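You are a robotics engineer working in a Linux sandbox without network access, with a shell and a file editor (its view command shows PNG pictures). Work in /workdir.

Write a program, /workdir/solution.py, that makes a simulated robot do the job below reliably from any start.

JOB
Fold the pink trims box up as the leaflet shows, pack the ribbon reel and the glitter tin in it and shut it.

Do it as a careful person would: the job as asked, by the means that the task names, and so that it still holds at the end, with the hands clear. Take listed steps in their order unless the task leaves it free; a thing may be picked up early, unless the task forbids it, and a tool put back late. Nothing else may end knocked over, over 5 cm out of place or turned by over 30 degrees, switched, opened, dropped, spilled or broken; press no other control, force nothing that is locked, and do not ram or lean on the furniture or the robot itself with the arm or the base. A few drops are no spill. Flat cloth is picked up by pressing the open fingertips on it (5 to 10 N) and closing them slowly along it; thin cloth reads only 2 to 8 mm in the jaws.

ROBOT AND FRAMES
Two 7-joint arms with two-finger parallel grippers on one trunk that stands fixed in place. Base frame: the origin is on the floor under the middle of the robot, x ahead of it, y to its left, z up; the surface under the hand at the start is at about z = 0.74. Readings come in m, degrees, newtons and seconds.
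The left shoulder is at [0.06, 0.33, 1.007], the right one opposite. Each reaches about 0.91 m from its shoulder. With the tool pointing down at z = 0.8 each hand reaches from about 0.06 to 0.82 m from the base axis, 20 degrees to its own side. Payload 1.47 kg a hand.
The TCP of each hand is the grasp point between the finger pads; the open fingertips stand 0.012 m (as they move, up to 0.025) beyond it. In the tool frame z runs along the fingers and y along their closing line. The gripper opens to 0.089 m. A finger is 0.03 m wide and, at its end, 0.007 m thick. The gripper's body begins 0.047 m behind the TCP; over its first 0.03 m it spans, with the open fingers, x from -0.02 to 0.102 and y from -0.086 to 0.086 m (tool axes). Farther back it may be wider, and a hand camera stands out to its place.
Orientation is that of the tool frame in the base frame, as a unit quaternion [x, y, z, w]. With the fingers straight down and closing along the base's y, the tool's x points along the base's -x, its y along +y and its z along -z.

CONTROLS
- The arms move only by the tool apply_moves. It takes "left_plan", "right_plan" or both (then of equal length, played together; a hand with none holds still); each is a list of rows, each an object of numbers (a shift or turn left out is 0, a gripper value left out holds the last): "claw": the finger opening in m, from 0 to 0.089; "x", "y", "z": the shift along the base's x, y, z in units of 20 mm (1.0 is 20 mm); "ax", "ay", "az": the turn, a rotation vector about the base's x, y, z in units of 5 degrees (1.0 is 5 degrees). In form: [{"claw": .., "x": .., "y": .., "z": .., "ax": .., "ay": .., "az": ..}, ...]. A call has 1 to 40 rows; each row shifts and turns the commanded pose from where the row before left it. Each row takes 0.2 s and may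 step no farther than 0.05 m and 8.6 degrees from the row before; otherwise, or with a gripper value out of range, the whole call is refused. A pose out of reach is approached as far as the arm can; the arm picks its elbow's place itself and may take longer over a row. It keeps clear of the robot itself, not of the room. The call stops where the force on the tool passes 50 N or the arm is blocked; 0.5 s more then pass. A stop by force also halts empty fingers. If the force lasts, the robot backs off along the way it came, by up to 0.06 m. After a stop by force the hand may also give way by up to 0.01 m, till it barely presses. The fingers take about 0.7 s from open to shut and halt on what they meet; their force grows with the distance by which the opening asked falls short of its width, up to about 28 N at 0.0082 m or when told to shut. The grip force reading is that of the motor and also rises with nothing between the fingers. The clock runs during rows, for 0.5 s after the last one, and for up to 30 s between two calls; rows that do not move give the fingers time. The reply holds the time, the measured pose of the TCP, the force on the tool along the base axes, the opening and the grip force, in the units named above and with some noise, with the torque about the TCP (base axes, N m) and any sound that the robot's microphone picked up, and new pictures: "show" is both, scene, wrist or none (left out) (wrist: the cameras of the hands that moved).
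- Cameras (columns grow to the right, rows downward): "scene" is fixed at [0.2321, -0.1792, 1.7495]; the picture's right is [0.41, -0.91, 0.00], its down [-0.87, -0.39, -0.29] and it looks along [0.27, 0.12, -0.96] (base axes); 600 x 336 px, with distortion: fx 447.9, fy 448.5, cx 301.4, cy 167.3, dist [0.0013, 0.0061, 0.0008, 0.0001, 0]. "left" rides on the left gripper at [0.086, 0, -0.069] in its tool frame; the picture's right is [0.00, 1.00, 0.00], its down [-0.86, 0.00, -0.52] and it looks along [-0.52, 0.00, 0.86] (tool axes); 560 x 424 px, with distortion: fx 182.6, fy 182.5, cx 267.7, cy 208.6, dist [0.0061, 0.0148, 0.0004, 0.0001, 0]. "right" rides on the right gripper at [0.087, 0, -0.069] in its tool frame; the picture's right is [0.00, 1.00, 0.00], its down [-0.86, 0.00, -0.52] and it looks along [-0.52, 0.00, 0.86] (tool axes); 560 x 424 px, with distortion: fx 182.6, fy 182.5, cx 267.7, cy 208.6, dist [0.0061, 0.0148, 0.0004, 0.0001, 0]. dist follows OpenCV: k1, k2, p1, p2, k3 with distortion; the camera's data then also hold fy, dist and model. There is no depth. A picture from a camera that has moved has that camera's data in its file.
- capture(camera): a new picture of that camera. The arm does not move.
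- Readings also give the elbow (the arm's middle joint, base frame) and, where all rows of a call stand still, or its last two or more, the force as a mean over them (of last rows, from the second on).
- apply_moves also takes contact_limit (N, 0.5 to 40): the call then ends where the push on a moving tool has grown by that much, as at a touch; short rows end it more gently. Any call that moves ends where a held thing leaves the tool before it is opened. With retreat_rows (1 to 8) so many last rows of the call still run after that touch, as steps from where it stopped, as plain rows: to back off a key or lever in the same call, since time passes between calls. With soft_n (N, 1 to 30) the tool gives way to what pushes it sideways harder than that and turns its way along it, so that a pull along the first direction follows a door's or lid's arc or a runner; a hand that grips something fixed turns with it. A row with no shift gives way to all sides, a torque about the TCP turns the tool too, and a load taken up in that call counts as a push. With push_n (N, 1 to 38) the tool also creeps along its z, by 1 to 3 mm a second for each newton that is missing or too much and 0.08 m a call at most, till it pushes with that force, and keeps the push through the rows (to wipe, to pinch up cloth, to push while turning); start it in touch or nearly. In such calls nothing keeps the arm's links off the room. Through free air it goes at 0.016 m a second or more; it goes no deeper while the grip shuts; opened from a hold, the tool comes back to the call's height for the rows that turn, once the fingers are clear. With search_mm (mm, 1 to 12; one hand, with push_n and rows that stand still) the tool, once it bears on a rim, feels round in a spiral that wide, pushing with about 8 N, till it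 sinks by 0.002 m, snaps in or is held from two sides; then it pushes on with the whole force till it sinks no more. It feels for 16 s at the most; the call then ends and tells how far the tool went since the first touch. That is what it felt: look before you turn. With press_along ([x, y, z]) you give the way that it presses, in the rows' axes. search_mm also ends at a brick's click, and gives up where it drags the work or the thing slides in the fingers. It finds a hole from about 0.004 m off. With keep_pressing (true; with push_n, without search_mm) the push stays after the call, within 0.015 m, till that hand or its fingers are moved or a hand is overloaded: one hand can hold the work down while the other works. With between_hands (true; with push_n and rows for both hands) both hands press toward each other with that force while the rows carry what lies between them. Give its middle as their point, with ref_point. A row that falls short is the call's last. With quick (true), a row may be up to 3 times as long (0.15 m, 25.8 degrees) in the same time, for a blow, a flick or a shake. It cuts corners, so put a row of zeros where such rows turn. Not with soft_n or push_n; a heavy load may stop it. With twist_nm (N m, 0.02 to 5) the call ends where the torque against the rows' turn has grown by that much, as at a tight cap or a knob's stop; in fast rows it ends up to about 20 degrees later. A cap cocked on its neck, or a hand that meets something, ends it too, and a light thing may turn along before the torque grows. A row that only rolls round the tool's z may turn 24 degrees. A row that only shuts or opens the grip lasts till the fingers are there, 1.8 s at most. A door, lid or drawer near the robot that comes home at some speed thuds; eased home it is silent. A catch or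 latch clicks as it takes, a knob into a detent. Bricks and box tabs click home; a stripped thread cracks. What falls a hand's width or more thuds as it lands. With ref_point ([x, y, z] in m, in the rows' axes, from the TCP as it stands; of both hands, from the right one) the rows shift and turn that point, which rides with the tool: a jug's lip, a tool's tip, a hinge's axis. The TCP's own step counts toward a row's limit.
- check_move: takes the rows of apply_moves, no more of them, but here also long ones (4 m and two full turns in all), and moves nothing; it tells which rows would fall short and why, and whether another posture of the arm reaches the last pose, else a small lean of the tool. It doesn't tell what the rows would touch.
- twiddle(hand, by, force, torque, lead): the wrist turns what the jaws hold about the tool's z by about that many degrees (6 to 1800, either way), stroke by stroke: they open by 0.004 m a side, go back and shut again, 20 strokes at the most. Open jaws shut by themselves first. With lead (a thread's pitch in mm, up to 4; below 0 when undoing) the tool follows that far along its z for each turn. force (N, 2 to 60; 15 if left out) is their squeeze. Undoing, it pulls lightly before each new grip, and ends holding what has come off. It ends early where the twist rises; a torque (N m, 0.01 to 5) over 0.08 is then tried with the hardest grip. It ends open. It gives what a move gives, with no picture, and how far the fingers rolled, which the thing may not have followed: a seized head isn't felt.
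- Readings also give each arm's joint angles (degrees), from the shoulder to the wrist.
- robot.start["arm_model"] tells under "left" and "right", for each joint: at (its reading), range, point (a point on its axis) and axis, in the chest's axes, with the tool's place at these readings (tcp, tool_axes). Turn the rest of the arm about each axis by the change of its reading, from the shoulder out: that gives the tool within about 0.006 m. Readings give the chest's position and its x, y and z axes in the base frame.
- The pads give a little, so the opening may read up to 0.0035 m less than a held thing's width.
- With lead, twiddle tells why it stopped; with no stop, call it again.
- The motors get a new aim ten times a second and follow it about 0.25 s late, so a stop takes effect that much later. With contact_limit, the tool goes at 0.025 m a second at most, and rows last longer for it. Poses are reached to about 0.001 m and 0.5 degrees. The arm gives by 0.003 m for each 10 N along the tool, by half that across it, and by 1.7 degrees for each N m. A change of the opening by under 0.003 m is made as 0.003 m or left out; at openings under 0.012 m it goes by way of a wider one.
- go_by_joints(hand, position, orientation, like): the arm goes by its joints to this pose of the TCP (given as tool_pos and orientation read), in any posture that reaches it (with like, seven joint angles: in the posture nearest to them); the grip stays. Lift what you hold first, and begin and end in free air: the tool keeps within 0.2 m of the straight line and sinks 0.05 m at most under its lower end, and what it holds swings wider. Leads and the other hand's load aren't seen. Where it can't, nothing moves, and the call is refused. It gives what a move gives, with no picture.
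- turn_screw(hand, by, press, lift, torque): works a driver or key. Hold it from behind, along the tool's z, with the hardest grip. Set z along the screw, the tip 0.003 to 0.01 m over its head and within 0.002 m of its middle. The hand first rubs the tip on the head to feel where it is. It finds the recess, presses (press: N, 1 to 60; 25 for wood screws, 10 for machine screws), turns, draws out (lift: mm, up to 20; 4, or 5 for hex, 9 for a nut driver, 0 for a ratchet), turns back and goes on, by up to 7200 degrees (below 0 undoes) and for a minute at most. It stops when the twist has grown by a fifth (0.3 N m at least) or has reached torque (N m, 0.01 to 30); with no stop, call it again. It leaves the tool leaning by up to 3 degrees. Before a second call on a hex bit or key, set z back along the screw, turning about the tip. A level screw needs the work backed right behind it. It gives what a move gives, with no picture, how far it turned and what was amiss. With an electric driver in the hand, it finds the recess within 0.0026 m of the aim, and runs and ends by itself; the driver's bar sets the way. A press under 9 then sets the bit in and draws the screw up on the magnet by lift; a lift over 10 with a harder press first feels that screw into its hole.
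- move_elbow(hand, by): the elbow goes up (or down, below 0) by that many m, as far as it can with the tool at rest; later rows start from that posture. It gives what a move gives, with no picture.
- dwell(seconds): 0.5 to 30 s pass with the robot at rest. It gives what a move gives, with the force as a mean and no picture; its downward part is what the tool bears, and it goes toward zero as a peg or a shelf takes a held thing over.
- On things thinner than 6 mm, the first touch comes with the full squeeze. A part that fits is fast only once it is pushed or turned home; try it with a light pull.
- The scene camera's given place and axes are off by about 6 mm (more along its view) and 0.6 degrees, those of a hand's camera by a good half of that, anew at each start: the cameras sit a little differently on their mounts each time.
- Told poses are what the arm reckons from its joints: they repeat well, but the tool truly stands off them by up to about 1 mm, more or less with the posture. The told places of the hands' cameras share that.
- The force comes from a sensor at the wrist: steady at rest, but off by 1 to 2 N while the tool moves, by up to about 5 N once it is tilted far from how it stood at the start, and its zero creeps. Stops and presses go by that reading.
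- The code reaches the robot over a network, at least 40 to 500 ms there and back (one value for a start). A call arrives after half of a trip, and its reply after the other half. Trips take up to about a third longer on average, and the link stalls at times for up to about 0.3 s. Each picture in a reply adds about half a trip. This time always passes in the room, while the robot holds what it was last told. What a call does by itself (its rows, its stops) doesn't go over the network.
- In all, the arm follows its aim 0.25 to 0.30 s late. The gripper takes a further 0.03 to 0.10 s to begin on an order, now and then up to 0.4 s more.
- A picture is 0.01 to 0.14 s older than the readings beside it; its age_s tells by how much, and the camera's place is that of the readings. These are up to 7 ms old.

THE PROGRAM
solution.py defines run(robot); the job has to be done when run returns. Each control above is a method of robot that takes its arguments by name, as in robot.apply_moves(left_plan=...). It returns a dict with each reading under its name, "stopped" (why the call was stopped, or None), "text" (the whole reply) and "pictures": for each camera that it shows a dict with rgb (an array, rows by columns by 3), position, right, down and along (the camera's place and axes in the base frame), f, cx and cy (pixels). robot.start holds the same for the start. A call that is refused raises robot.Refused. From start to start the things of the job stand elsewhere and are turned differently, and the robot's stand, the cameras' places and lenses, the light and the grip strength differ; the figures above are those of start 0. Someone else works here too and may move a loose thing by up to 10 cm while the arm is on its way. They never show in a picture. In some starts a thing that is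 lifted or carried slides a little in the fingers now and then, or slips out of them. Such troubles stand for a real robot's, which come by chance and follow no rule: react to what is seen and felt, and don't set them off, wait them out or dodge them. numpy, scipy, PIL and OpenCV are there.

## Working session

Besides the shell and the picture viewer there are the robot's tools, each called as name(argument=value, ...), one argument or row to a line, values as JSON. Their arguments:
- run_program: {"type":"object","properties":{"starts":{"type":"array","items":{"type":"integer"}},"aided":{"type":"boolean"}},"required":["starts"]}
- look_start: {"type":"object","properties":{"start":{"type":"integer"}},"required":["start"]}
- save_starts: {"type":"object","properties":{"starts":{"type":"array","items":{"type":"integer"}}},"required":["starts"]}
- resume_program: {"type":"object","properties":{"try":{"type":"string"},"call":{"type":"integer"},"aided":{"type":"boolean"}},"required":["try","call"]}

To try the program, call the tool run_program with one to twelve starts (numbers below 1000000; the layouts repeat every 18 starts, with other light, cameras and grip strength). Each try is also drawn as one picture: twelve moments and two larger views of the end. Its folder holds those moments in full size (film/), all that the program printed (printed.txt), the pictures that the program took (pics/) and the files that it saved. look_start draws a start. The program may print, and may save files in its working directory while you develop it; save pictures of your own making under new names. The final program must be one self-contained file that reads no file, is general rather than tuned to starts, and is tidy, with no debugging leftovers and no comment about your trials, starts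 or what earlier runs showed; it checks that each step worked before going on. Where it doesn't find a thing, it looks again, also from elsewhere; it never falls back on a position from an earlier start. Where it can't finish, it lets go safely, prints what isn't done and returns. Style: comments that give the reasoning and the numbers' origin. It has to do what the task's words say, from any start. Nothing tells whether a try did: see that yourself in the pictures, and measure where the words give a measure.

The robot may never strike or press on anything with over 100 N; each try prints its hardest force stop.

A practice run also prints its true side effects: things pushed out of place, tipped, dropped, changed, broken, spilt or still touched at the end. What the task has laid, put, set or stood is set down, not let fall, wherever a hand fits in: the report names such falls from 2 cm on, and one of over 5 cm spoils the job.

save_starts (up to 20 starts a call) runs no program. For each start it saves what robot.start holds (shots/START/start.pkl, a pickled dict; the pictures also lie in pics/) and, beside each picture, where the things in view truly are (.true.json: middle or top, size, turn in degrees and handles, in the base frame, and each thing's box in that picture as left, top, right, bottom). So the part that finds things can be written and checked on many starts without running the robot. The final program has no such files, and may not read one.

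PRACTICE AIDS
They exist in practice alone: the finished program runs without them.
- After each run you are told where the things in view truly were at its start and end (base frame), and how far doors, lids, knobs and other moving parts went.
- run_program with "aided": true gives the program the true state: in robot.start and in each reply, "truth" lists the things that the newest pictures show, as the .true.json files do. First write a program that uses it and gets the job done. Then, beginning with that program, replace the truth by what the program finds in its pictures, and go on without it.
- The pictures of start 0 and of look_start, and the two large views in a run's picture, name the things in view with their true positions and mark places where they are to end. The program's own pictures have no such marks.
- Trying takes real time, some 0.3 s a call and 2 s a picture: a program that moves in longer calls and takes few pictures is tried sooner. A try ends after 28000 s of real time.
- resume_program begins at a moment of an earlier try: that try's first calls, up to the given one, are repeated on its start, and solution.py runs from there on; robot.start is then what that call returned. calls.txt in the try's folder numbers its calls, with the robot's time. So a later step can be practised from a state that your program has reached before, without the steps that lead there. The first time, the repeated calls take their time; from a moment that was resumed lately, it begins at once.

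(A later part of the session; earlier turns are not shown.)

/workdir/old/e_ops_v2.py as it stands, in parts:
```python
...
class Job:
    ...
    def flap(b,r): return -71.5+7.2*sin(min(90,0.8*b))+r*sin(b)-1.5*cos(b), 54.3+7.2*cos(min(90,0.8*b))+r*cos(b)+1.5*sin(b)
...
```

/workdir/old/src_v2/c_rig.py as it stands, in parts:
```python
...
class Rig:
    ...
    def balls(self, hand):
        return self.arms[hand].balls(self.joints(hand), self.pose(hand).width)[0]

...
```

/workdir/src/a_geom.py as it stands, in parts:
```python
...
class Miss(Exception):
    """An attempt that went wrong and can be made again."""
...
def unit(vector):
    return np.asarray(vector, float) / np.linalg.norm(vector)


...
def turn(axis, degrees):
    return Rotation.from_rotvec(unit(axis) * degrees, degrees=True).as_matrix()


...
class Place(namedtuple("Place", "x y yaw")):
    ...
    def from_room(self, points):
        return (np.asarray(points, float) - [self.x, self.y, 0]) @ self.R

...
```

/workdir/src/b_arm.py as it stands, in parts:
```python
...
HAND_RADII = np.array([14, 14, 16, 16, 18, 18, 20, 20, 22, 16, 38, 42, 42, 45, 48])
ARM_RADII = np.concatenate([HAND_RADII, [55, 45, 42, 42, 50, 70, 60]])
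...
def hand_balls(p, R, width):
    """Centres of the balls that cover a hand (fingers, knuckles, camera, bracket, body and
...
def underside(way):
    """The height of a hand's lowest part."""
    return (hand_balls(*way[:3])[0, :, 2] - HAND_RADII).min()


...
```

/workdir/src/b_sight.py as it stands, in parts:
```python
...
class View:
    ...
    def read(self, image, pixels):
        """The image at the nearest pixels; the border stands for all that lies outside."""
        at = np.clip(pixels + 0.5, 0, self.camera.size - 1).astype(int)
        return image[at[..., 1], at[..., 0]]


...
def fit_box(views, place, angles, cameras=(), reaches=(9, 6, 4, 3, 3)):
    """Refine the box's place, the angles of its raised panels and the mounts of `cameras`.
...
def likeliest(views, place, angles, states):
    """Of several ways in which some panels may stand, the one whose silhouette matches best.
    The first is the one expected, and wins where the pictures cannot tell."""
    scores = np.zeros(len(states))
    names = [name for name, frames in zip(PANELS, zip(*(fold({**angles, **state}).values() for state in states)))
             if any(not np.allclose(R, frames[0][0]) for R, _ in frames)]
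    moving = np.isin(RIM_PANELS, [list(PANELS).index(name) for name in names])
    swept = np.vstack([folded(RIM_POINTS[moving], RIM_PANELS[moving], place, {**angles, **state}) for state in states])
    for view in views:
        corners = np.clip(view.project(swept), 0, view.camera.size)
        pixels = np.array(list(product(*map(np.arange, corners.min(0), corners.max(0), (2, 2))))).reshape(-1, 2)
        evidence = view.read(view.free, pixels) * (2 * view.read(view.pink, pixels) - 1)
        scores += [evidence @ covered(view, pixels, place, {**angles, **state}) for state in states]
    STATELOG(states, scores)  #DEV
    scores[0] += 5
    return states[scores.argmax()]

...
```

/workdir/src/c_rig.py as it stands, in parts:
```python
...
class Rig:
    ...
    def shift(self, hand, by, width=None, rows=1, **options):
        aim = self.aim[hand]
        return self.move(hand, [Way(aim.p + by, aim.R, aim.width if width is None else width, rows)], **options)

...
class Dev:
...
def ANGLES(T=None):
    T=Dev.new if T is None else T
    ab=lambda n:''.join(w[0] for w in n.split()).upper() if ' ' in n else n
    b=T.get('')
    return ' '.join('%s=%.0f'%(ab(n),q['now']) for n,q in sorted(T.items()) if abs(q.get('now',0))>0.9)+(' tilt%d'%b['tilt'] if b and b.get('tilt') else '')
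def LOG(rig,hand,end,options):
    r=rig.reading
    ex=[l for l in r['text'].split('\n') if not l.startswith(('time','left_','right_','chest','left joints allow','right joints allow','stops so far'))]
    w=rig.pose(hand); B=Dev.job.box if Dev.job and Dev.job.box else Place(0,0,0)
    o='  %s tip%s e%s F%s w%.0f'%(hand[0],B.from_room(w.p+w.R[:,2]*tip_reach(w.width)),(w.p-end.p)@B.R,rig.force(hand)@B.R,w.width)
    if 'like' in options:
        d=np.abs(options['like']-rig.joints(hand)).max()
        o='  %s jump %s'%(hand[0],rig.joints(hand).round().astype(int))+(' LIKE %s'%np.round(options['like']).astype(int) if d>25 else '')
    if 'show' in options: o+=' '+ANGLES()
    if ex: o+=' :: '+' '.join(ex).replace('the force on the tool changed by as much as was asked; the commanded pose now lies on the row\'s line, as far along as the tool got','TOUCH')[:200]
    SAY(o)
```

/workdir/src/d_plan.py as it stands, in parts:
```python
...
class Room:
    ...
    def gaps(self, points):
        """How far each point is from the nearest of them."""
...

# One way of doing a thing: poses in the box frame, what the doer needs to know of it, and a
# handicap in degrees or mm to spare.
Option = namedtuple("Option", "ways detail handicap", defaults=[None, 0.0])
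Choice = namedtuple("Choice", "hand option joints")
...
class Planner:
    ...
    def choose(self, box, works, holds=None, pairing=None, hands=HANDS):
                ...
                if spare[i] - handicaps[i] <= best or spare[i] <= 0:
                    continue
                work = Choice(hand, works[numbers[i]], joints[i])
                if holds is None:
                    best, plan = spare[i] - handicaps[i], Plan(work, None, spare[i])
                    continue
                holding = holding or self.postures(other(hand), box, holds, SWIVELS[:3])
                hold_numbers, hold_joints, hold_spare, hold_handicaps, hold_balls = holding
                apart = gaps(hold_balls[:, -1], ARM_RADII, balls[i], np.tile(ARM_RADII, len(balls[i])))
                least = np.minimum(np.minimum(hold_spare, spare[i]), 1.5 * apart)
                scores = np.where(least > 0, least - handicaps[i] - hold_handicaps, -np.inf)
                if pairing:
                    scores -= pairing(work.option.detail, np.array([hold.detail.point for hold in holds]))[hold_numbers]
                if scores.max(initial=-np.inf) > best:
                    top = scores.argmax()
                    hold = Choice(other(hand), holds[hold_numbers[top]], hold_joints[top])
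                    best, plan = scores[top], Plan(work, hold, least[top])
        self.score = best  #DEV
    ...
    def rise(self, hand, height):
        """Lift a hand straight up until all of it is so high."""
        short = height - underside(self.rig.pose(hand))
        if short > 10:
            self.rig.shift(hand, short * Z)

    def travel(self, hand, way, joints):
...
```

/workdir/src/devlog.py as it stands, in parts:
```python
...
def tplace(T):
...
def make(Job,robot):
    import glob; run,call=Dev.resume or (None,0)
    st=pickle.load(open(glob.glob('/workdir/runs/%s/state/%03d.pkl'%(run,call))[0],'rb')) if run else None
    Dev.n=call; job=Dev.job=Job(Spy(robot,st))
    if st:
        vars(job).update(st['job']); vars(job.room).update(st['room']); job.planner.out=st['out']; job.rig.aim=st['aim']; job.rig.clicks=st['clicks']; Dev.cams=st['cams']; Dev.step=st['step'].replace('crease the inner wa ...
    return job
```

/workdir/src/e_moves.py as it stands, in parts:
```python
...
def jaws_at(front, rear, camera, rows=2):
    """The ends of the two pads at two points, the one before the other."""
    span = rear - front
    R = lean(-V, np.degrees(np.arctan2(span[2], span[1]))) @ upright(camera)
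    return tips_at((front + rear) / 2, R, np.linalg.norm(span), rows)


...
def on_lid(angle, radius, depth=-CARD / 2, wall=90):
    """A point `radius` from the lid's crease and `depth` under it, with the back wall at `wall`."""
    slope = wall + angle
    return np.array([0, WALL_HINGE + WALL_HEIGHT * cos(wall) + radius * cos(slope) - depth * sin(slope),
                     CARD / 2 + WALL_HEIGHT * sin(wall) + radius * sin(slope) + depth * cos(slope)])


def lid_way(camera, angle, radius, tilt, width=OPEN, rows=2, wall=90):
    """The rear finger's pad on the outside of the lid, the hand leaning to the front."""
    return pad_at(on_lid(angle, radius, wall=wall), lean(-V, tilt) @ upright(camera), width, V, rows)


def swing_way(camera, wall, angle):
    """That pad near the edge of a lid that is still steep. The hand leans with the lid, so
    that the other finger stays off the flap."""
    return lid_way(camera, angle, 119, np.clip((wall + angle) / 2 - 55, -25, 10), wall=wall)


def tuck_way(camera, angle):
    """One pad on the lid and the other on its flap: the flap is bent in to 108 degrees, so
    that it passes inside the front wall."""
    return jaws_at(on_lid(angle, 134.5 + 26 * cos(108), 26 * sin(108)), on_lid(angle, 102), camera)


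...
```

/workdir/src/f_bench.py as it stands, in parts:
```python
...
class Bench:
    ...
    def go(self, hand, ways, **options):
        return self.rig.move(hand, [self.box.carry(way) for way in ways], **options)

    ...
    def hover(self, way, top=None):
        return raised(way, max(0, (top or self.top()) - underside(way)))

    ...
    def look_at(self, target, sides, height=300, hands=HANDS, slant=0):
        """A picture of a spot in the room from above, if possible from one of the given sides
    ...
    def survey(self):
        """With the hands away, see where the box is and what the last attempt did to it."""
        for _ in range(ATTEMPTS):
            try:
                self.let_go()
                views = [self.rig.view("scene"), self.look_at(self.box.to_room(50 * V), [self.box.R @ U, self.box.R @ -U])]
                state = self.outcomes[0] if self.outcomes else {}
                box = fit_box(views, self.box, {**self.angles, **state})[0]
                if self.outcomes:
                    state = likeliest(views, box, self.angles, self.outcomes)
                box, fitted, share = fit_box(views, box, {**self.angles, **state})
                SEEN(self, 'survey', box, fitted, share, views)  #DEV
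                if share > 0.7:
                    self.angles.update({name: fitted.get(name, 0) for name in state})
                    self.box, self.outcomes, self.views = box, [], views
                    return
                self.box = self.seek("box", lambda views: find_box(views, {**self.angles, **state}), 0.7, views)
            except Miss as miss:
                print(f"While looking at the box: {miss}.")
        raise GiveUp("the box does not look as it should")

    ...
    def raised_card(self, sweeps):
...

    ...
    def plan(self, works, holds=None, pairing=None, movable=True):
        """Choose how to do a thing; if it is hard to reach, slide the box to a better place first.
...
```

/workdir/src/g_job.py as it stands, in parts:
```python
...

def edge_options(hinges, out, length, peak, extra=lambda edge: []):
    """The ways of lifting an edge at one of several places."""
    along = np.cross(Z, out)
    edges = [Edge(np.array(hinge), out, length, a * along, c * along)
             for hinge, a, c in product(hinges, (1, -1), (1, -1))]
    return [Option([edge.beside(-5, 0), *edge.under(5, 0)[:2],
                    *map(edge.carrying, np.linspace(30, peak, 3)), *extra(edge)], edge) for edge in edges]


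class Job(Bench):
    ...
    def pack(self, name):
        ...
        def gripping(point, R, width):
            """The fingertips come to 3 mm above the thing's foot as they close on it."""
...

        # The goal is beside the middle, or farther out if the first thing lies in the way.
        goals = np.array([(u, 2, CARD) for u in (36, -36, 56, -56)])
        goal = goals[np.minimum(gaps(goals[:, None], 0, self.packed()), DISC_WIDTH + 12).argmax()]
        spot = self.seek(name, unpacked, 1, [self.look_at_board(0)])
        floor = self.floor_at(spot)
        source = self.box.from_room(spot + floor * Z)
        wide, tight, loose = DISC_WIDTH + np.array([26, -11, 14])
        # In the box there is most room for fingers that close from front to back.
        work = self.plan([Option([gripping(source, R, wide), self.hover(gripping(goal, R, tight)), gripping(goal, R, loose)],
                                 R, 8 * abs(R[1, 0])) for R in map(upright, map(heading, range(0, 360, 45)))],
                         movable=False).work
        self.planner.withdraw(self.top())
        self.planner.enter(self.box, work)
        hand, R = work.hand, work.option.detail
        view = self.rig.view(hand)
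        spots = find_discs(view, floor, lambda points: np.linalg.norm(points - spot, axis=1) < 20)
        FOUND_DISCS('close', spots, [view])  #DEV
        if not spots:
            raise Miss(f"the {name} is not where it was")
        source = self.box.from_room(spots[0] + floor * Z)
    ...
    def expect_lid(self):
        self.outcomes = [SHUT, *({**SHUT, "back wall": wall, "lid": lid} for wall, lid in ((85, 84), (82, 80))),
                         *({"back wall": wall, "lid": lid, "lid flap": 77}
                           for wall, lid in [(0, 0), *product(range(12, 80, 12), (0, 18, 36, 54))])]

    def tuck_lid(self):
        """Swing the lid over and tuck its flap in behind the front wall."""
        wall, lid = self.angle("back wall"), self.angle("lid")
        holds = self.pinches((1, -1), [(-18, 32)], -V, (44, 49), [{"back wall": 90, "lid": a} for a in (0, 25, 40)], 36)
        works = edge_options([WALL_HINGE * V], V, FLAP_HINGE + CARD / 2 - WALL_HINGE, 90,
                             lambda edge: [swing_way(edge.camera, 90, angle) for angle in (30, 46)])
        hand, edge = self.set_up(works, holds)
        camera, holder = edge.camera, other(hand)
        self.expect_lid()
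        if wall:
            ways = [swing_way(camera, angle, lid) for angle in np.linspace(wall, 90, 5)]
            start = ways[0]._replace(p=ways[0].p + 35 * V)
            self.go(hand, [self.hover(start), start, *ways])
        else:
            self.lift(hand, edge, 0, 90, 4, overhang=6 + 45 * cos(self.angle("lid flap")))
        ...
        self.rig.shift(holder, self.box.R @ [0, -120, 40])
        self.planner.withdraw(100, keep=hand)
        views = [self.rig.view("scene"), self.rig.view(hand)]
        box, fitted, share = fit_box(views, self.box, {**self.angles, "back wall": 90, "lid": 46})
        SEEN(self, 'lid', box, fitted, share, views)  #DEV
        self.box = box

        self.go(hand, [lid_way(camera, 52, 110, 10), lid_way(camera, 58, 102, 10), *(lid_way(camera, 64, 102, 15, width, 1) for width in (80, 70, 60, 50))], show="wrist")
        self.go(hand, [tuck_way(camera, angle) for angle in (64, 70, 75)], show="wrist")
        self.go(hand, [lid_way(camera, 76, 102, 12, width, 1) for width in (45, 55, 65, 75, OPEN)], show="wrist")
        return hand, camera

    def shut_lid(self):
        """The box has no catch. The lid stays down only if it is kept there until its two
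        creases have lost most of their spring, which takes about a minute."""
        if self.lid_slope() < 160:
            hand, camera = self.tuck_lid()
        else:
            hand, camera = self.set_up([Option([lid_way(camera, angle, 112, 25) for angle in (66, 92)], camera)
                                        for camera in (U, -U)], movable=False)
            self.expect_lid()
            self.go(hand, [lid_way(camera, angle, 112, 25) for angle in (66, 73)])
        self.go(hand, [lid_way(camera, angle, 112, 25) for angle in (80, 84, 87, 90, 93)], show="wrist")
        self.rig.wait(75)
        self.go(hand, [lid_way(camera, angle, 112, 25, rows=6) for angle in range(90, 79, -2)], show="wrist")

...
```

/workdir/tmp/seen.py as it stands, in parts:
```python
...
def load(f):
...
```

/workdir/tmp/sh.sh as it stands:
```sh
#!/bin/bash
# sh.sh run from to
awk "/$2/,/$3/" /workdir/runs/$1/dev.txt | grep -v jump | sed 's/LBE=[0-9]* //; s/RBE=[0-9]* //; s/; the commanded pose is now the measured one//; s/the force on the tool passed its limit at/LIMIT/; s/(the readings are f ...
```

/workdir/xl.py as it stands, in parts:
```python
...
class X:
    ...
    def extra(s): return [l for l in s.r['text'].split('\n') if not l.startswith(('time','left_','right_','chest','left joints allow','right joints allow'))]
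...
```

View /workdir/tmp/m.png

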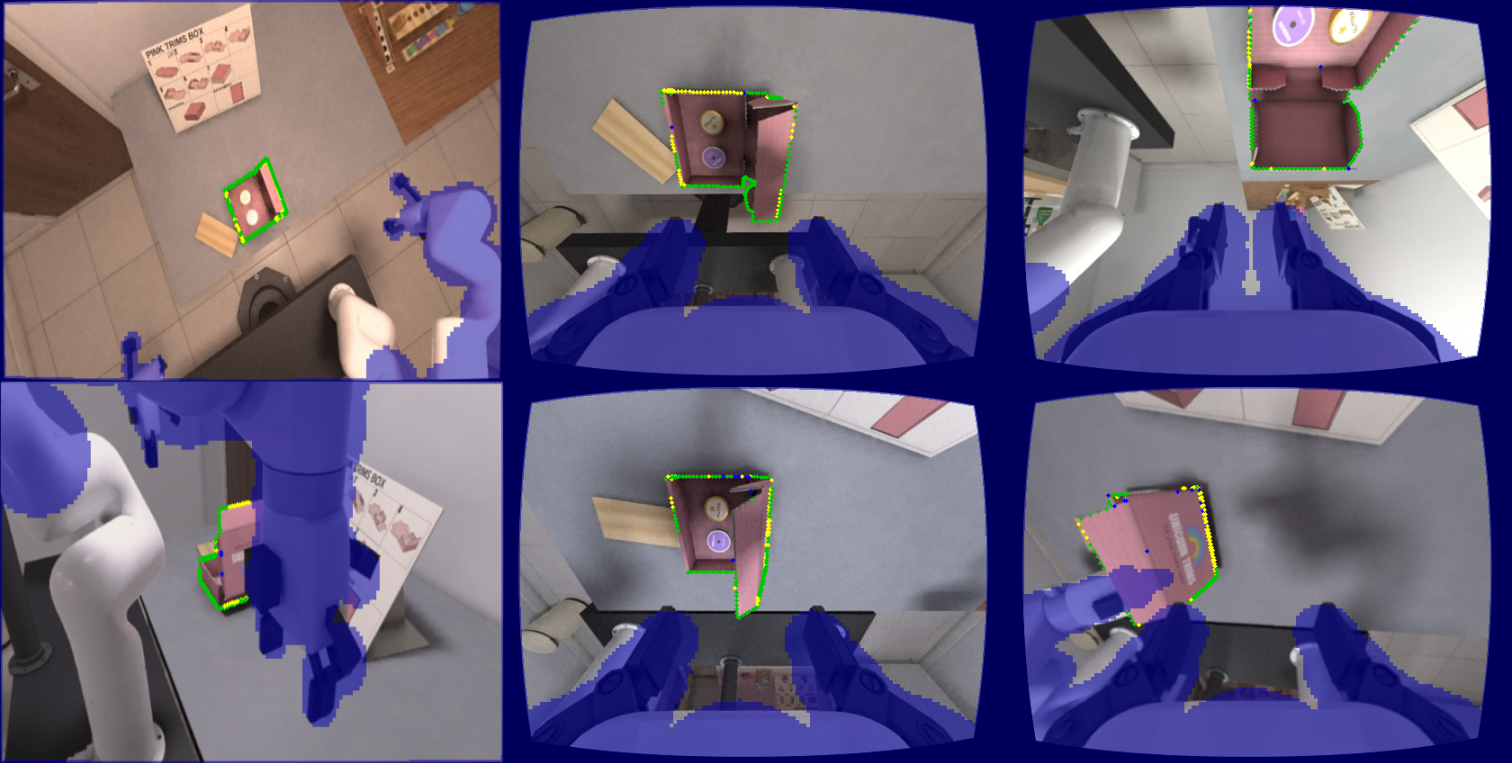

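```bash
cd /workdir; python - <<'E'
def sub(p,a,b):
    s=open(p).read(); assert s.count(a)==1,(p,a,s.count(a)); open(p,'w').write(s.replace(a,b))
p='src/d_plan.py'
sub(p,'''# One way of doing a thing: poses in the box frame, what the doer needs to know of it, and a
# handicap in degrees or mm to spare.
Option = namedtuple("Option", "ways detail handicap", defaults=[None, 0.0])''','''# One way of doing a thing: poses in the box frame, what the doer needs to know of it, a
# handicap in degrees or mm to spare, and how many last poses come after the hold has ended.
Option = namedtuple("Option", "ways detail handicap alone", defaults=[None, 0.0, 0])''')
sub(p,'''                apart = gaps(hold_balls[:, -1], ARM_RADII, balls[i], np.tile(ARM_RADII, len(balls[i])))
''','''                shared = balls[i, :balls.shape[1] - work.option.alone]
                apart = gaps(hold_balls[:, -1], ARM_RADII, shared, np.tile(ARM_RADII, len(shared)))
''')
sub(p,'''        """Lift a hand straight up until all of it is so high."""
        short = height - underside(self.rig.pose(hand))
        if short > 10:
            self.rig.shift(hand, short * Z)
''','''        """Lift a hand until all of it is so high: straight up, unless the arm has to draw in."""
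        for slope in (0, 0.4, 0.8):
            pose = self.rig.pose(hand)
            short = height - underside(pose)
            inward = unit((self.rig.arms[hand].points[0] - pose.p) * [1, 1, 0])
            try:
                if short > 10:
                    self.rig.shift(hand, short * (Z + slope * inward))
                return
            except Miss:
                if self.rig.reading["stopped"]:
                    raise
''')
p='src/e_moves.py'
sub(p,'''    """One pad on the lid and the other on its flap: the flap is bent in to 108 degrees, so
    that it passes inside the front wall."""
    return jaws_at(on_lid(angle, 134.5 + 26 * cos(108), 26 * sin(108)), on_lid(angle, 102), camera)''','''    """One pad on the lid and the other on its flap. From 100 degrees on the flap passes inside
    the front wall, and it lags the pad by 10; 124 leaves it a margin of 10 mm."""
    return jaws_at(on_lid(angle, 134.5 + 26 * cos(124), 26 * sin(124)), on_lid(angle, 100), camera)''')
p='src/f_bench.py'
sub(p,'''                state = self.outcomes[0] if self.outcomes else {}
                box = fit_box(views, self.box, {**self.angles, **state})[0]
                if self.outcomes:
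                    state = likeliest(views, box, self.angles, self.outcomes)
                box, fitted, share = fit_box(views, box, {**self.angles, **state})
''','''                state = self.outcomes[0] if self.outcomes else {}
                if "lid" in state:  # from above, a raised lid is seen edge on
                    views += [self.look_at(self.box, [self.box.R @ side], 200, slant=30) for side in (U, -U)]
                box, fitted, share = fit_box(views, self.box, {**self.angles, **state})
                # A wrong guess at the folds pulls the fit aside, so the two are improved in turn.
                for _ in range(3 if self.outcomes else 1):
                    guess, state = state, likeliest(views, box, self.angles, self.outcomes or [{}])
                    box, fitted, share = fit_box(views, box, {**self.angles, **state})
                    if state == guess:
                        break
''')
p='src/b_sight.py'
sub(p,'''    scores = np.zeros(len(states))
    names =''','''    if len(states) == 1:
        return states[0]
    scores = np.zeros(len(states))
    names =''')
p='src/f_bench.py'
sub(p,"for _ in range(3 if self.outcomes else 1):","for _ in range(3):")
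p='src/g_job.py'
sub(p,'''def edge_options(hinges, out, length, peak, extra=lambda edge: []):''','''def edge_options(hinges, out, length, peak, extra=lambda edge: [], alone=0):''')
sub(p,'''*extra(edge)], edge) for edge in edges]''','''*extra(edge)], edge, 0, alone)
            for edge in edges]''')
sub(p,'''        works = edge_options([WALL_HINGE * V], V, FLAP_HINGE + CARD / 2 - WALL_HINGE, 90,
                             lambda edge: [swing_way(edge.camera, 90, angle) for angle in (30, 46)])
''','''        works = edge_options([WALL_HINGE * V], V, FLAP_HINGE + CARD / 2 - WALL_HINGE, 90, lambda edge: [
            *(swing_way(edge.camera, 90, angle) for angle in (30, 46)), *(tuck_way(edge.camera, angle) for angle in (64, 75)),
            *(lid_way(edge.camera, angle, 112, 25) for angle in (80, 93))], alone=4)
''')
sub(p,'''        self.go(hand, [tuck_way(camera, angle) for angle in (64, 70, 75)], show="wrist")
''','''        self.go(hand, [tuck_way(camera, 64)._replace(rows=5)], show="wrist")
        if self.go(hand, [tuck_way(camera, angle) for angle in (70, 75)], contact_limit=7, show="wrist"):
            raise Miss("the flap or a wing landed on a wall")
''')
sub(p,'''        self.go(hand, [lid_way(camera, angle, 112, 25) for angle in (80, 84, 87, 90, 93)], show="wrist")
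''','''        if self.go(hand, [lid_way(camera, angle, 112, 25) for angle in (80, 84, 87)], contact_limit=12, show="wrist"):
            raise Miss("the lid met something on its way down")
        self.go(hand, [lid_way(camera, angle, 112, 25) for angle in (90, 93)], show="wrist")
''')
sub(p,'''                         *({"back wall": wall, "lid": lid, "lid flap": 77}
                           for wall, lid in [(0, 0), *product(range(12, 80, 12), (0, 18, 36, 54))])]''','''                         *({"back wall": wall, "lid": lid, "lid flap": flap} for flap in (77, 40)
                           for wall, lid in [(0, 0), *product(range(12, 80, 12), (0, 18, 36, 54))])]''')
sub(p,'''        # In the box there is most room for fingers that close from front to back.
        work = self.plan([Option([gripping(source, R, wide), self.hover(gripping(goal, R, tight)), gripping(goal, R, loose)],
                                 R, 8 * abs(R[1, 0])) for R in map(upright, map(heading, range(0, 360, 45)))],
                         movable=False).work
''','''        options, card = [], self.raised_card([])
        for R in map(upright, map(heading, range(0, 360, 30))):
            take, put = gripping(source, R, wide), gripping(goal, R, loose)
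            gap = gaps(hand_balls(*zip(take[:3], put[:3])), HAND_RADII, card).min()
            # In the box there is most room for fingers that close from front to back.
            options.append(Option([take, self.hover(put), put], R, 8 * abs(R[1, 0]) + max(0, 10 - 3 * gap)))
        work = self.plan(options, movable=False).work
''')
p='src/c_rig.py'
sub(p,'''    if 'show' in options: o+=' '+ANGLES()
''','''    if 'show' in options:
        import devlog; t=devlog.tplace(Dev.new)
        o+=' '+ANGLES()+(' box%s'%B.from_room([t.x,t.y,0])[:2] if t else '')
''')
p='src/devlog.py'
sub(p,'''    import glob; run,call=Dev.resume or (None,0)
''','''    import glob
    if isinstance(Dev.resume,str):
        fs=[f for f in glob.glob('/workdir/runs/%s*/state/*.pkl'%Dev.resume) for r in [pickle.load(open(f,'rb'))['reading']] if abs(r['time']-robot.start['time'])<40 and np.abs(np.subtract(r['right_joint angles']+r['left_joint angles'],robot.start['right_joint angles']+robot.start['left_joint angles'])).max()<1]
        f=min(fs,key=lambda f:abs(pickle.load(open(f,'rb'))['reading']['time']-robot.start['time'])); Dev.resume=f.split('/')[3],int(f[-7:-4])
    run,call=Dev.resume or (None,0)
''')
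E
grep -n "def pack" -A50 src/g_job.py | tail -22; cd tmp; timeout 550 python seq.py "range(18)" | sed 's/s1.*flap/.../'
```

```text
235-        FOUND_DISCS('close', spots, [view])  #DEV
236-        if not spots:
237-            raise Miss(f"the {name} is not where it was")
238-        source = self.box.from_room(spots[0] + floor * Z)
239-        self.go(hand, [raised(gripping(source, R, wide), 30)])
240-        if self.go(hand, [gripping(source, R, wide)], contact_limit=5):
241-            raise Miss("the fingers met something on their way down")
242-        self.carrying = hand
243-        self.rig.shift(hand, 0, tight)
244-        if abs(self.rig.pose(hand).width - DISC_WIDTH) > 6:
245-            self.rig.shift(hand, 0, wide)
246-            self.carrying = None
247-            raise Miss(f"the fingers did not close on the {name}")
248-        over = 16 + WALL_HEIGHT  # the walls' top is 3 mm higher, and the thing may slide in the grip
249-        self.go(hand, [raised(gripping(point, R, tight), over - point[2]) for point in (source, goal)], holding=True)
250-        self.glance(hand)
251-        self.go(hand, [raised(gripping(goal, R, tight), by) for by in (over - CARD, 16)], holding=True)
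252-
253-    # -- shutting
254-
255-    def lid_slope(self):
256-        return self.angle("back wall") + self.angle("lid")Traceback (most recent call last):
  File "/workdir/tmp/seq.py", line 34, in <module>
    try: f()
         ~^^
  File "/workdir/src/g_job.py", line 167, in fold_wing
    hand, edge = self.fold_on_lid(
                 ~~~~~~~~~~~~~~~~^
        name, [side * WING_HINGE * U + 208 * V], WING_EDGE - WING_HINGE,
        ^^^^^^^^^^^^^^^^^^^^^^^^^^^^^^^^^^^^^^^^^^^^^^^^^^^^^^^^^^^^^^^^
        [(-side * u, v, CARD) for u in (15, 40) for v in (160, 190, 220)], 120, lambda edge: [edge.pressing(174, 5)])
        ^^^^^^^^^^^^^^^^^^^^^^^^^^^^^^^^^^^^^^^^^^^^^^^^^^^^^^^^^^^^^^^^^^^^^^^^^^^^^^^^^^^^^^^^^^^^^^^^^^^^^^^^^^^^^
  File "/workdir/src/g_job.py", line 159, in fold_on_lid
    hand, edge = self.set_up(edge_options(hinges, PANELS[name].out, length, peak, extra), holds, lever, 25)
                 ~~~~~~~~~~~^^^^^^^^^^^^^^^^^^^^^^^^^^^^^^^^^^^^^^^^^^^^^^^^^^^^^^^^^^^^^^^^^^^^^^^^^^^^^^^
  File "/workdir/src/f_bench.py", line 235, in set_up
    work, hold, _ = self.plan(works, holds, pairing, movable)
                    ~~~~~~~~~^^^^^^^^^^^^^^^^^^^^^^^^^^^^^^^^
  File "/workdir/src/f_bench.py", line 228, in plan
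    self.drag(way_there)
    ~~~~~~~~~^^^^^^^^^^^
  File "/workdir/tmp/seq.py", line 23, in drag
    try: odrag(self,route)
         ~~~~~^^^^^^^^^^^^
  File "/workdir/src/f_bench.py", line 295, in drag
    for (above, wide, shut), hold, handicap in pinches], movable=False)
        ^^^^^^^^^^^^^^^^^^^^^^^^^^^^^^^^^^^
ValueError: too many values to unpack (expected 3)
```

```bash
cd /workdir; sed -i 's/for (above, wide, shut), hold, handicap in pinches\]/for (above, wide, shut), hold, handicap, _ in pinches]/' src/f_bench.py; sed -n 246,262p src/g_job.py; cd tmp; (timeout 570 python seq.py "range(9)" > s1.txt 2>&1 &  timeout 570 python seq.py "range(9,18)" > s2.txt 2>&1; wait); cat s1.txt s2.txt | sed 's/s1.*seat/.../'
```

```text
            self.carrying = None
            raise Miss(f"the fingers did not close on the {name}")
        over = 16 + WALL_HEIGHT  # the walls' top is 3 mm higher, and the thing may slide in the grip
        self.go(hand, [raised(gripping(point, R, tight), over - point[2]) for point in (source, goal)], holding=True)
        self.glance(hand)
        self.go(hand, [raised(gripping(goal, R, tight), by) for by in (over - CARD, 16)], holding=True)

    # -- shutting

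    def lid_slope(self):
        return self.angle("back wall") + self.angle("lid")

    def expect_lid(self):
        self.outcomes = [SHUT, *({**SHUT, "back wall": wall, "lid": lid} for wall, lid in ((85, 84), (82, 80))),
                         *({"back wall": wall, "lid": lid, "lid flap": flap} for flap in (77, 40)
                           for wall, lid in [(0, 0), *product(range(12, 80, 12), (0, 18, 36, 54))])]

0: 537,-191,168 ... 35 wR [drag 35->489,-60,180] 31 wL 35 flap 35 lid [drag 35->489,-150,180] 32 t25
1: 593,-159,144 ... 35 wR [drag 35->592,-15,180] 31 wL [drag 35->592,-15,160] 35 flap 35 lid [drag 35->592,-30,200] 35 t35
2: 459,-156,169 ... 35 wR [drag 35->459,-60,180] 35 wL 35 flap 33 lid [drag 35->459,-105,180] 33 t25
3: 529,-85,-147 ... 35 wR 35 wL [drag 35->529,30,-180] 35 flap 35 lid [drag 35->529,30,-160] 27 t25
4: 578,-284,177 ... 35 wR [drag 35->535,-150,200] 29 wL [drag 35->535,-150,180] 34 flap 34 lid [drag 35->535,-240,180] 35 t26
5: 460,-197,-34 ... 35 wR [drag 35->460,-210,0] 35 wL 35 flap [drag 35->460,-105,-40] 35 lid 25 t49
6: 525,-113,-157 ... 35 wR 35 wL 35 flap 34 lid 30 t33
7: 526,-184,-178 ... 35 wR [drag 35->464,-105,-200] 35 wL 35 flap [drag 35->464,-90,-180] 35 lid [drag 35->464,-135,-180] 29 t33
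8: 345,-152,174 ... 35 wR 35 wL 35 flap 28 lid 24 t25
9: 664,-196,168 ... 35 wR [drag 35->519,-105,200] 32 wL [drag 35->519,-120,180] 35 flap 35 lid [drag 35->519,-165,180] 22 t32
10: 507,-191,-161 ... 35 wR [drag 35->483,-105,-200] 35 wL 35 flap [drag 35->483,-75,-180] 35 lid [drag 35->483,-120,-180] 28 t35
11: 605,-119,-169 ... 35 wR [drag 35->556,-15,-180] 30 wL 28 flap 35 lid [drag 35->556,-105,-180] 35 t37
12: 426,-142,175 ... 35 wR [drag 35->426,-30,180] 35 wL 35 flap 35 lid [drag 35->426,-120,180] 29 t30
13: 448,-210,174 ... 35 wR [drag 35->448,-60,180] 34 wL 35 flap 35 lid 35 t25
14: 480,-197,-141 ... 35 wR 35 wL 35 flap 35 lid 34 t23
15: 506,-178,147 ... 35 wR [drag 35->506,-15,180] 35 wL 35 flap 35 lid [drag 35->506,-60,180] 35 t25
16: 576,-258,-178 ... 35 wR [drag 35->576,-165,-220] 35 wL [drag 35->576,-150,-200] 35 flap 32 lid [drag 35->576,-210,-180] 35 t30
17: 339,-89,174 ... 35 wR [drag 35->384,15,180] 35 wL 35 flap [drag 35->384,15,200] 35 lid [drag 35->429,-30,180] 23 t40
```

```bash
cd /workdir; cat > solution.py <<'E'
import sys; sys.path.insert(0,'/workdir/src')
from g_job import *
Dev.tries=3; Dev.resume='060'
E
```

```text
(no output)
```

resume_program(
  try="060_start9",
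  call=411,
  aided=true,
)

```text
start 9: the program ran to its end; ended at 1007 s after 47 calls; force stops 0; side effects: none; picture: runs/061_start9/film.png
truly, at the start (base frame, m): pink trims box middle [0.664, -0.196, 0.741], turned 168.0 degrees; ribbon reel middle [0.541, 0.086, 0.755], turned 130.0 degrees; pink trims box inside top [0.663, -0.198, 0.743], turned 168.0 degrees; glitter tin middle [0.472, 0.028, 0.754], turned 130.0 degrees; pink trims box right back ear middle [0.528, -0.267, 0.741], turned to 0.0 degrees (shut 90.0, open 0.0); pink trims box right lid wing middle [0.518, -0.364, 0.741], turned to 0.0 degrees (shut 90.0, open 0.0); pink trims box right side middle [0.548, -0.171, 0.741], turned to -0.0 degrees (shut 90.0, open 0.0); pink trims box back wall middle [0.643, -0.292, 0.741], turned to -0.0 degrees (shut 90.0, open 0.0); pink trims box lid middle [0.624, -0.383, 0.741], turned to 0.0 degrees (shut 90.0, open 0.0); ribbon board middle [0.507, 0.057, 0.743], turned 130.0 degrees; pink trims box lid flap middle [0.605, -0.47, 0.741], turned to 0.0 degrees (shut 90.0, open 0.0); pink trims box right front ear middle [0.569, -0.076, 0.741], turned to -0.0 degrees (shut 90.0, open 0.0); pink trims box left lid wing middle [0.727, -0.409, 0.741], turned to 0.0 degrees (shut 90.0, open 0.0); pink trims box left back ear middle [0.759, -0.316, 0.741], turned to 0.0 degrees (shut 90.0, open 0.0); pink trims box front wall middle [0.685, -0.1, 0.741], turned to -0.0 degrees (shut 90.0, open 0.0); pink trims box left side middle [0.779, -0.221, 0.741], turned to -0.0 degrees (shut 90.0, open 0.0)
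truly, at the end (base frame, m): ribbon board middle [0.507, 0.057, 0.743], turned 130.0 degrees
truly, parts that move: pink trims box right back ear turns from 90 (shut) to 0 (open) degrees: 0 at the start, 0 to 154.7 on the way, 89.5 at the end; pink trims box right lid wing turns from 90 (shut) to 0 (open) degrees: 0 at the start, 0 to 172 on the way, 98 at the end; pink trims box right side turns from 90 (shut) to 0 (open) degrees: -0 at the start, -0 to 123.2 on the way, 89.6 at the end; pink trims box back wall turns from 90 (shut) to 0 (open) degrees: -0 at the start, -0.6 to 90.5 on the way, 87.8 at the end; pink trims box lid turns from 90 (shut) to 0 (open) degrees: 0 at the start, -0.1 to 94 on the way, 94 at the end; pink trims box lid flap turns from 90 (shut) to 0 (open) degrees: 0 at the start, 0 to 130 on the way, 85.8 at the end; pink trims box right front ear turns from 90 (shut) to 0 (open) degrees: -0 at the start, -0 to 136 on the way, 89.6 at the end; pink trims box left lid wing turns from 90 (shut) to 0 (open) degrees: 0 at the start, 0 to 172 on the way, 98.2 at the end
The box is folded, packed and shut.
```

```bash
cd /workdir; d=$(ls -d runs/061*); tmp/sh.sh $(basename $d) "shut the lid 0" "===== end" 220 | cut -c1-220
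```

```text
#411 ===== shut the lid 0 real 988 sim 841
#411 plan right hinge[ 0.  71.5] along[-1.  0.] cam[-1.  0.] score 27 spare 33 hold [ 91.5 -18.   32. ] z[  0.  69. -72.] x[  0. -72. -69.]
#413   l tip[ 220.  -483.2  218.3] e[0.  0.  0.5] F[0.7 0.2 0.4] w36
#415 glance 519 -137 179.9 share 0.69/145 err[0.4 2.5] 0.2
#416   l tip[ 94.7 -18.1  77.7] e[ 0.1 -0.1  0.6] F[ 1.4 -0.6 -2.8] w36
#417   l tip[ 94.5 -17.9  32.2] e[-0.  -0.   0.1] F[ 1.  -0.3 -2.6] w36
#418   l tip[ 91.8 -17.6  32. ] e[0.4 0.2 0.2] F[ 1.3 -0.5 -3.1] w3
#420 glance 518 -134 180.2 share 0.80/165 err[1.2 0.3] 0.3
#421   r tip[ -3.3 222.7 117. ] e[ 0.4  0.7 -0.1] F[-0.3 -0.7  0.7] w89
#422   r tip[ -3.7 245.1  64. ] e[-0.   0.5  0.5] F[-0.6 -0.4  0.4] w89
#423   r tip[ -3.1 225.   16.2] e[ 0.6  0.  -0.3] F[-0.6 -0.7  0.6] w89
#424   r tip[ -3.7 222.6   9.6] e[-0.  -0.4  0.5] F[-0.6 -0.2  1.3] w89
#425   r tip[ -3.6 222.6   9.3] e[ 0.1 -0.4  1. ] F[-0.3 -0.6  2.8] w89
#426   r tip[ -3.5 214.6   9.5] e[0.2 1.6 0.6] F[-0.9  2.7  1. ] w89
#427   r tip[ -0.   29.3 190.9] e[-0.1 -0.4  0.1] F[0.1 0.2 0.6] w89
#428   r tip[  0.3 -56.7 130.7] e[0.3 0.1 0. ] F[0.4 0.2 0.8] w89 BW=90 FW=90 IW=98 LFE=90 LLW=98 lid=44 LF=77 RFE=90 RLW=98 RS=90 WT=81 box[-0.7 -2.2]
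#429   l tip[ 90.7 -17.1  32. ] e[-0.4 -0.3  0.5] F[ 0.7 -0.5 -2.9] w24
#430   l tip[ 92.  -65.8  82.4] e[ 0.9 -0.4  0.5] F[ 1.2 -0.5 -2.4] w24
#431   l tip[  92.2 -185.1  121.9] e[ 1.   0.3 -0. ] F[ 1.1 -0.8 -3.1] w24
#434 lid 520 -129 180.4 share 0.53/127 err[-1.2 -0.6] 0.4 | FW=88/90 WT=79/81 IW=98/98 BW=89/90 lid=44/43 LF=73/77 RS=88/90 RLW=98/98 RBE=89/90 RFE=87/? LS=91/90 LLW=97/98 LBE=88/90 LFE=82/?
#435   r tip[  0.  -44.   94.9] e[ 0.1 -0.4  0.5] F[ 0.8 -1.1  1.5] w50 BW=90 FW=90 IW=98 LFE=90 LLW=98 LS=90 lid=63 LF=83 RLW=98 RS=90 WT=81 box[ 1.2 -2.5]
#436   r tip[ -0.  -31.7  94.5] e[-0.   0.2  0.6] F[ 0.7 -0.5  1. ] w30 BW=89 FW=90 IW=98 LFE=90 LLW=98 LS=90 lid=65 LF=114 RLW=98 RS=90 WT=81 box[0.7 3.1] :: row 5: LEFT
#437   r tip[ -0.1 -32.1  94.3] e[-0.  -0.2  0.4] F[-0.  -1.   1.4] w30 BW=89 FW=90 IW=98 LFE=90 LLW=98 LS=90 lid=65 LF=113 RLW=98 RS=90 WT=81 box[0.7 3.1]
#438   r tip[  0.  -37.2  73.9] e[0.1 0.2 0.4] F[ 1.  -0.9  0.6] w30 BW=90 FW=90 IW=98 LFE=90 LLW=98 LS=90 lid=75 LF=109 RLW=98 RS=90 WT=81 box[1.3 6.8]
#439   r tip[ -0.3 -70.2  71.7] e[-0.3  0.4  0.1] F[ 0.1 -0.2  1.2] w89 BW=88 FW=90 IW=98 LFE=90 LLW=98 LS=90 lid=78 LF=96 RLW=98 RS=90 WT=81 box[0.9 1.5]
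#440   r tip[ -0.5 -80.   43.9] e[-0.6  0.6  0.6] F[ 0.1 -0.4  0.3] w89 BW=89 FW=90 IW=98 LFE=90 LLW=98 LS=90 lid=87 LF=92 RLW=98 RS=90 WT=81 box[ 1.2 -7.3]
#441   r tip[ -0.1 -80.4  32.1] e[-0.2  0.4  0.4] F[-0.  -0.3  1. ] w89 BW=89 FW=90 IW=98 LFE=90 LLW=98 LS=90 lid=94 LF=86 RLW=98 RS=90 WT=81 box[ 1.2 -7.3]
#445   r tip[ -0.8 -79.   57. ] e[-0.7 -0.2  0.1] F[ 0.2 -0.3 -0.1] w89 BW=88 FW=90 IW=99 LFE=90 LLW=98 LS=90 lid=94 LF=86 RLW=98 RS=90 WT=81 box[ 1.2 -7.3]
#446   r tip[  0.2 -78.5 294. ] e[ 0.3  0.2 -0.5] F[ 0.1 -0.1 -0.6] w88
#452   l tip[ 216.4 -480.1  230.4] e[-0.5 -0.1  0.5] F[ 0.5 -0.2  0.5] w89
#457 survey 519 -122 180.0 share 0.88/745 err[0.  0.3] 0.0 | FW=86/90 WT=80/81 IW=97/99 BW=84/88 lid=93/94 LF=90/86 RS=90/90 RLW=91/98 RBE=90/90 RFE=81/? LS=90/90 LLW=90/98 LBE=90/90 LFE=79/? | best 88/90/90/90/90/90/90:
#458 ===== end real 1214 sim 1007
```

```bash
cd /workdir; python - <<'E'
def sub(p,a,b):
    s=open(p).read(); assert s.count(a)==1,(p,a,s.count(a)); open(p,'w').write(s.replace(a,b))
sub('src/e_moves.py','''    """One pad on the lid and the other on its flap. From 100 degrees on the flap passes inside
    the front wall, and it lags the pad by 10; 124 leaves it a margin of 10 mm."""
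    return jaws_at(on_lid(angle, 134.5 + 26 * cos(124), 26 * sin(124)), on_lid(angle, 100), camera)''','''    """One pad on the lid and the other on its flap. From 100 degrees on the flap passes inside
    the front wall; the other 24 allow for the light box sliding away from the push."""
    return jaws_at(on_lid(angle, 134.5 + 30 * cos(124), 30 * sin(124)), on_lid(angle, 97), camera)''')
E
cat > solution.py <<'E'
import sys; sys.path.insert(0,'/workdir/src')
from g_job import *
Dev.tries=4
E
```

```text
(no output)
```

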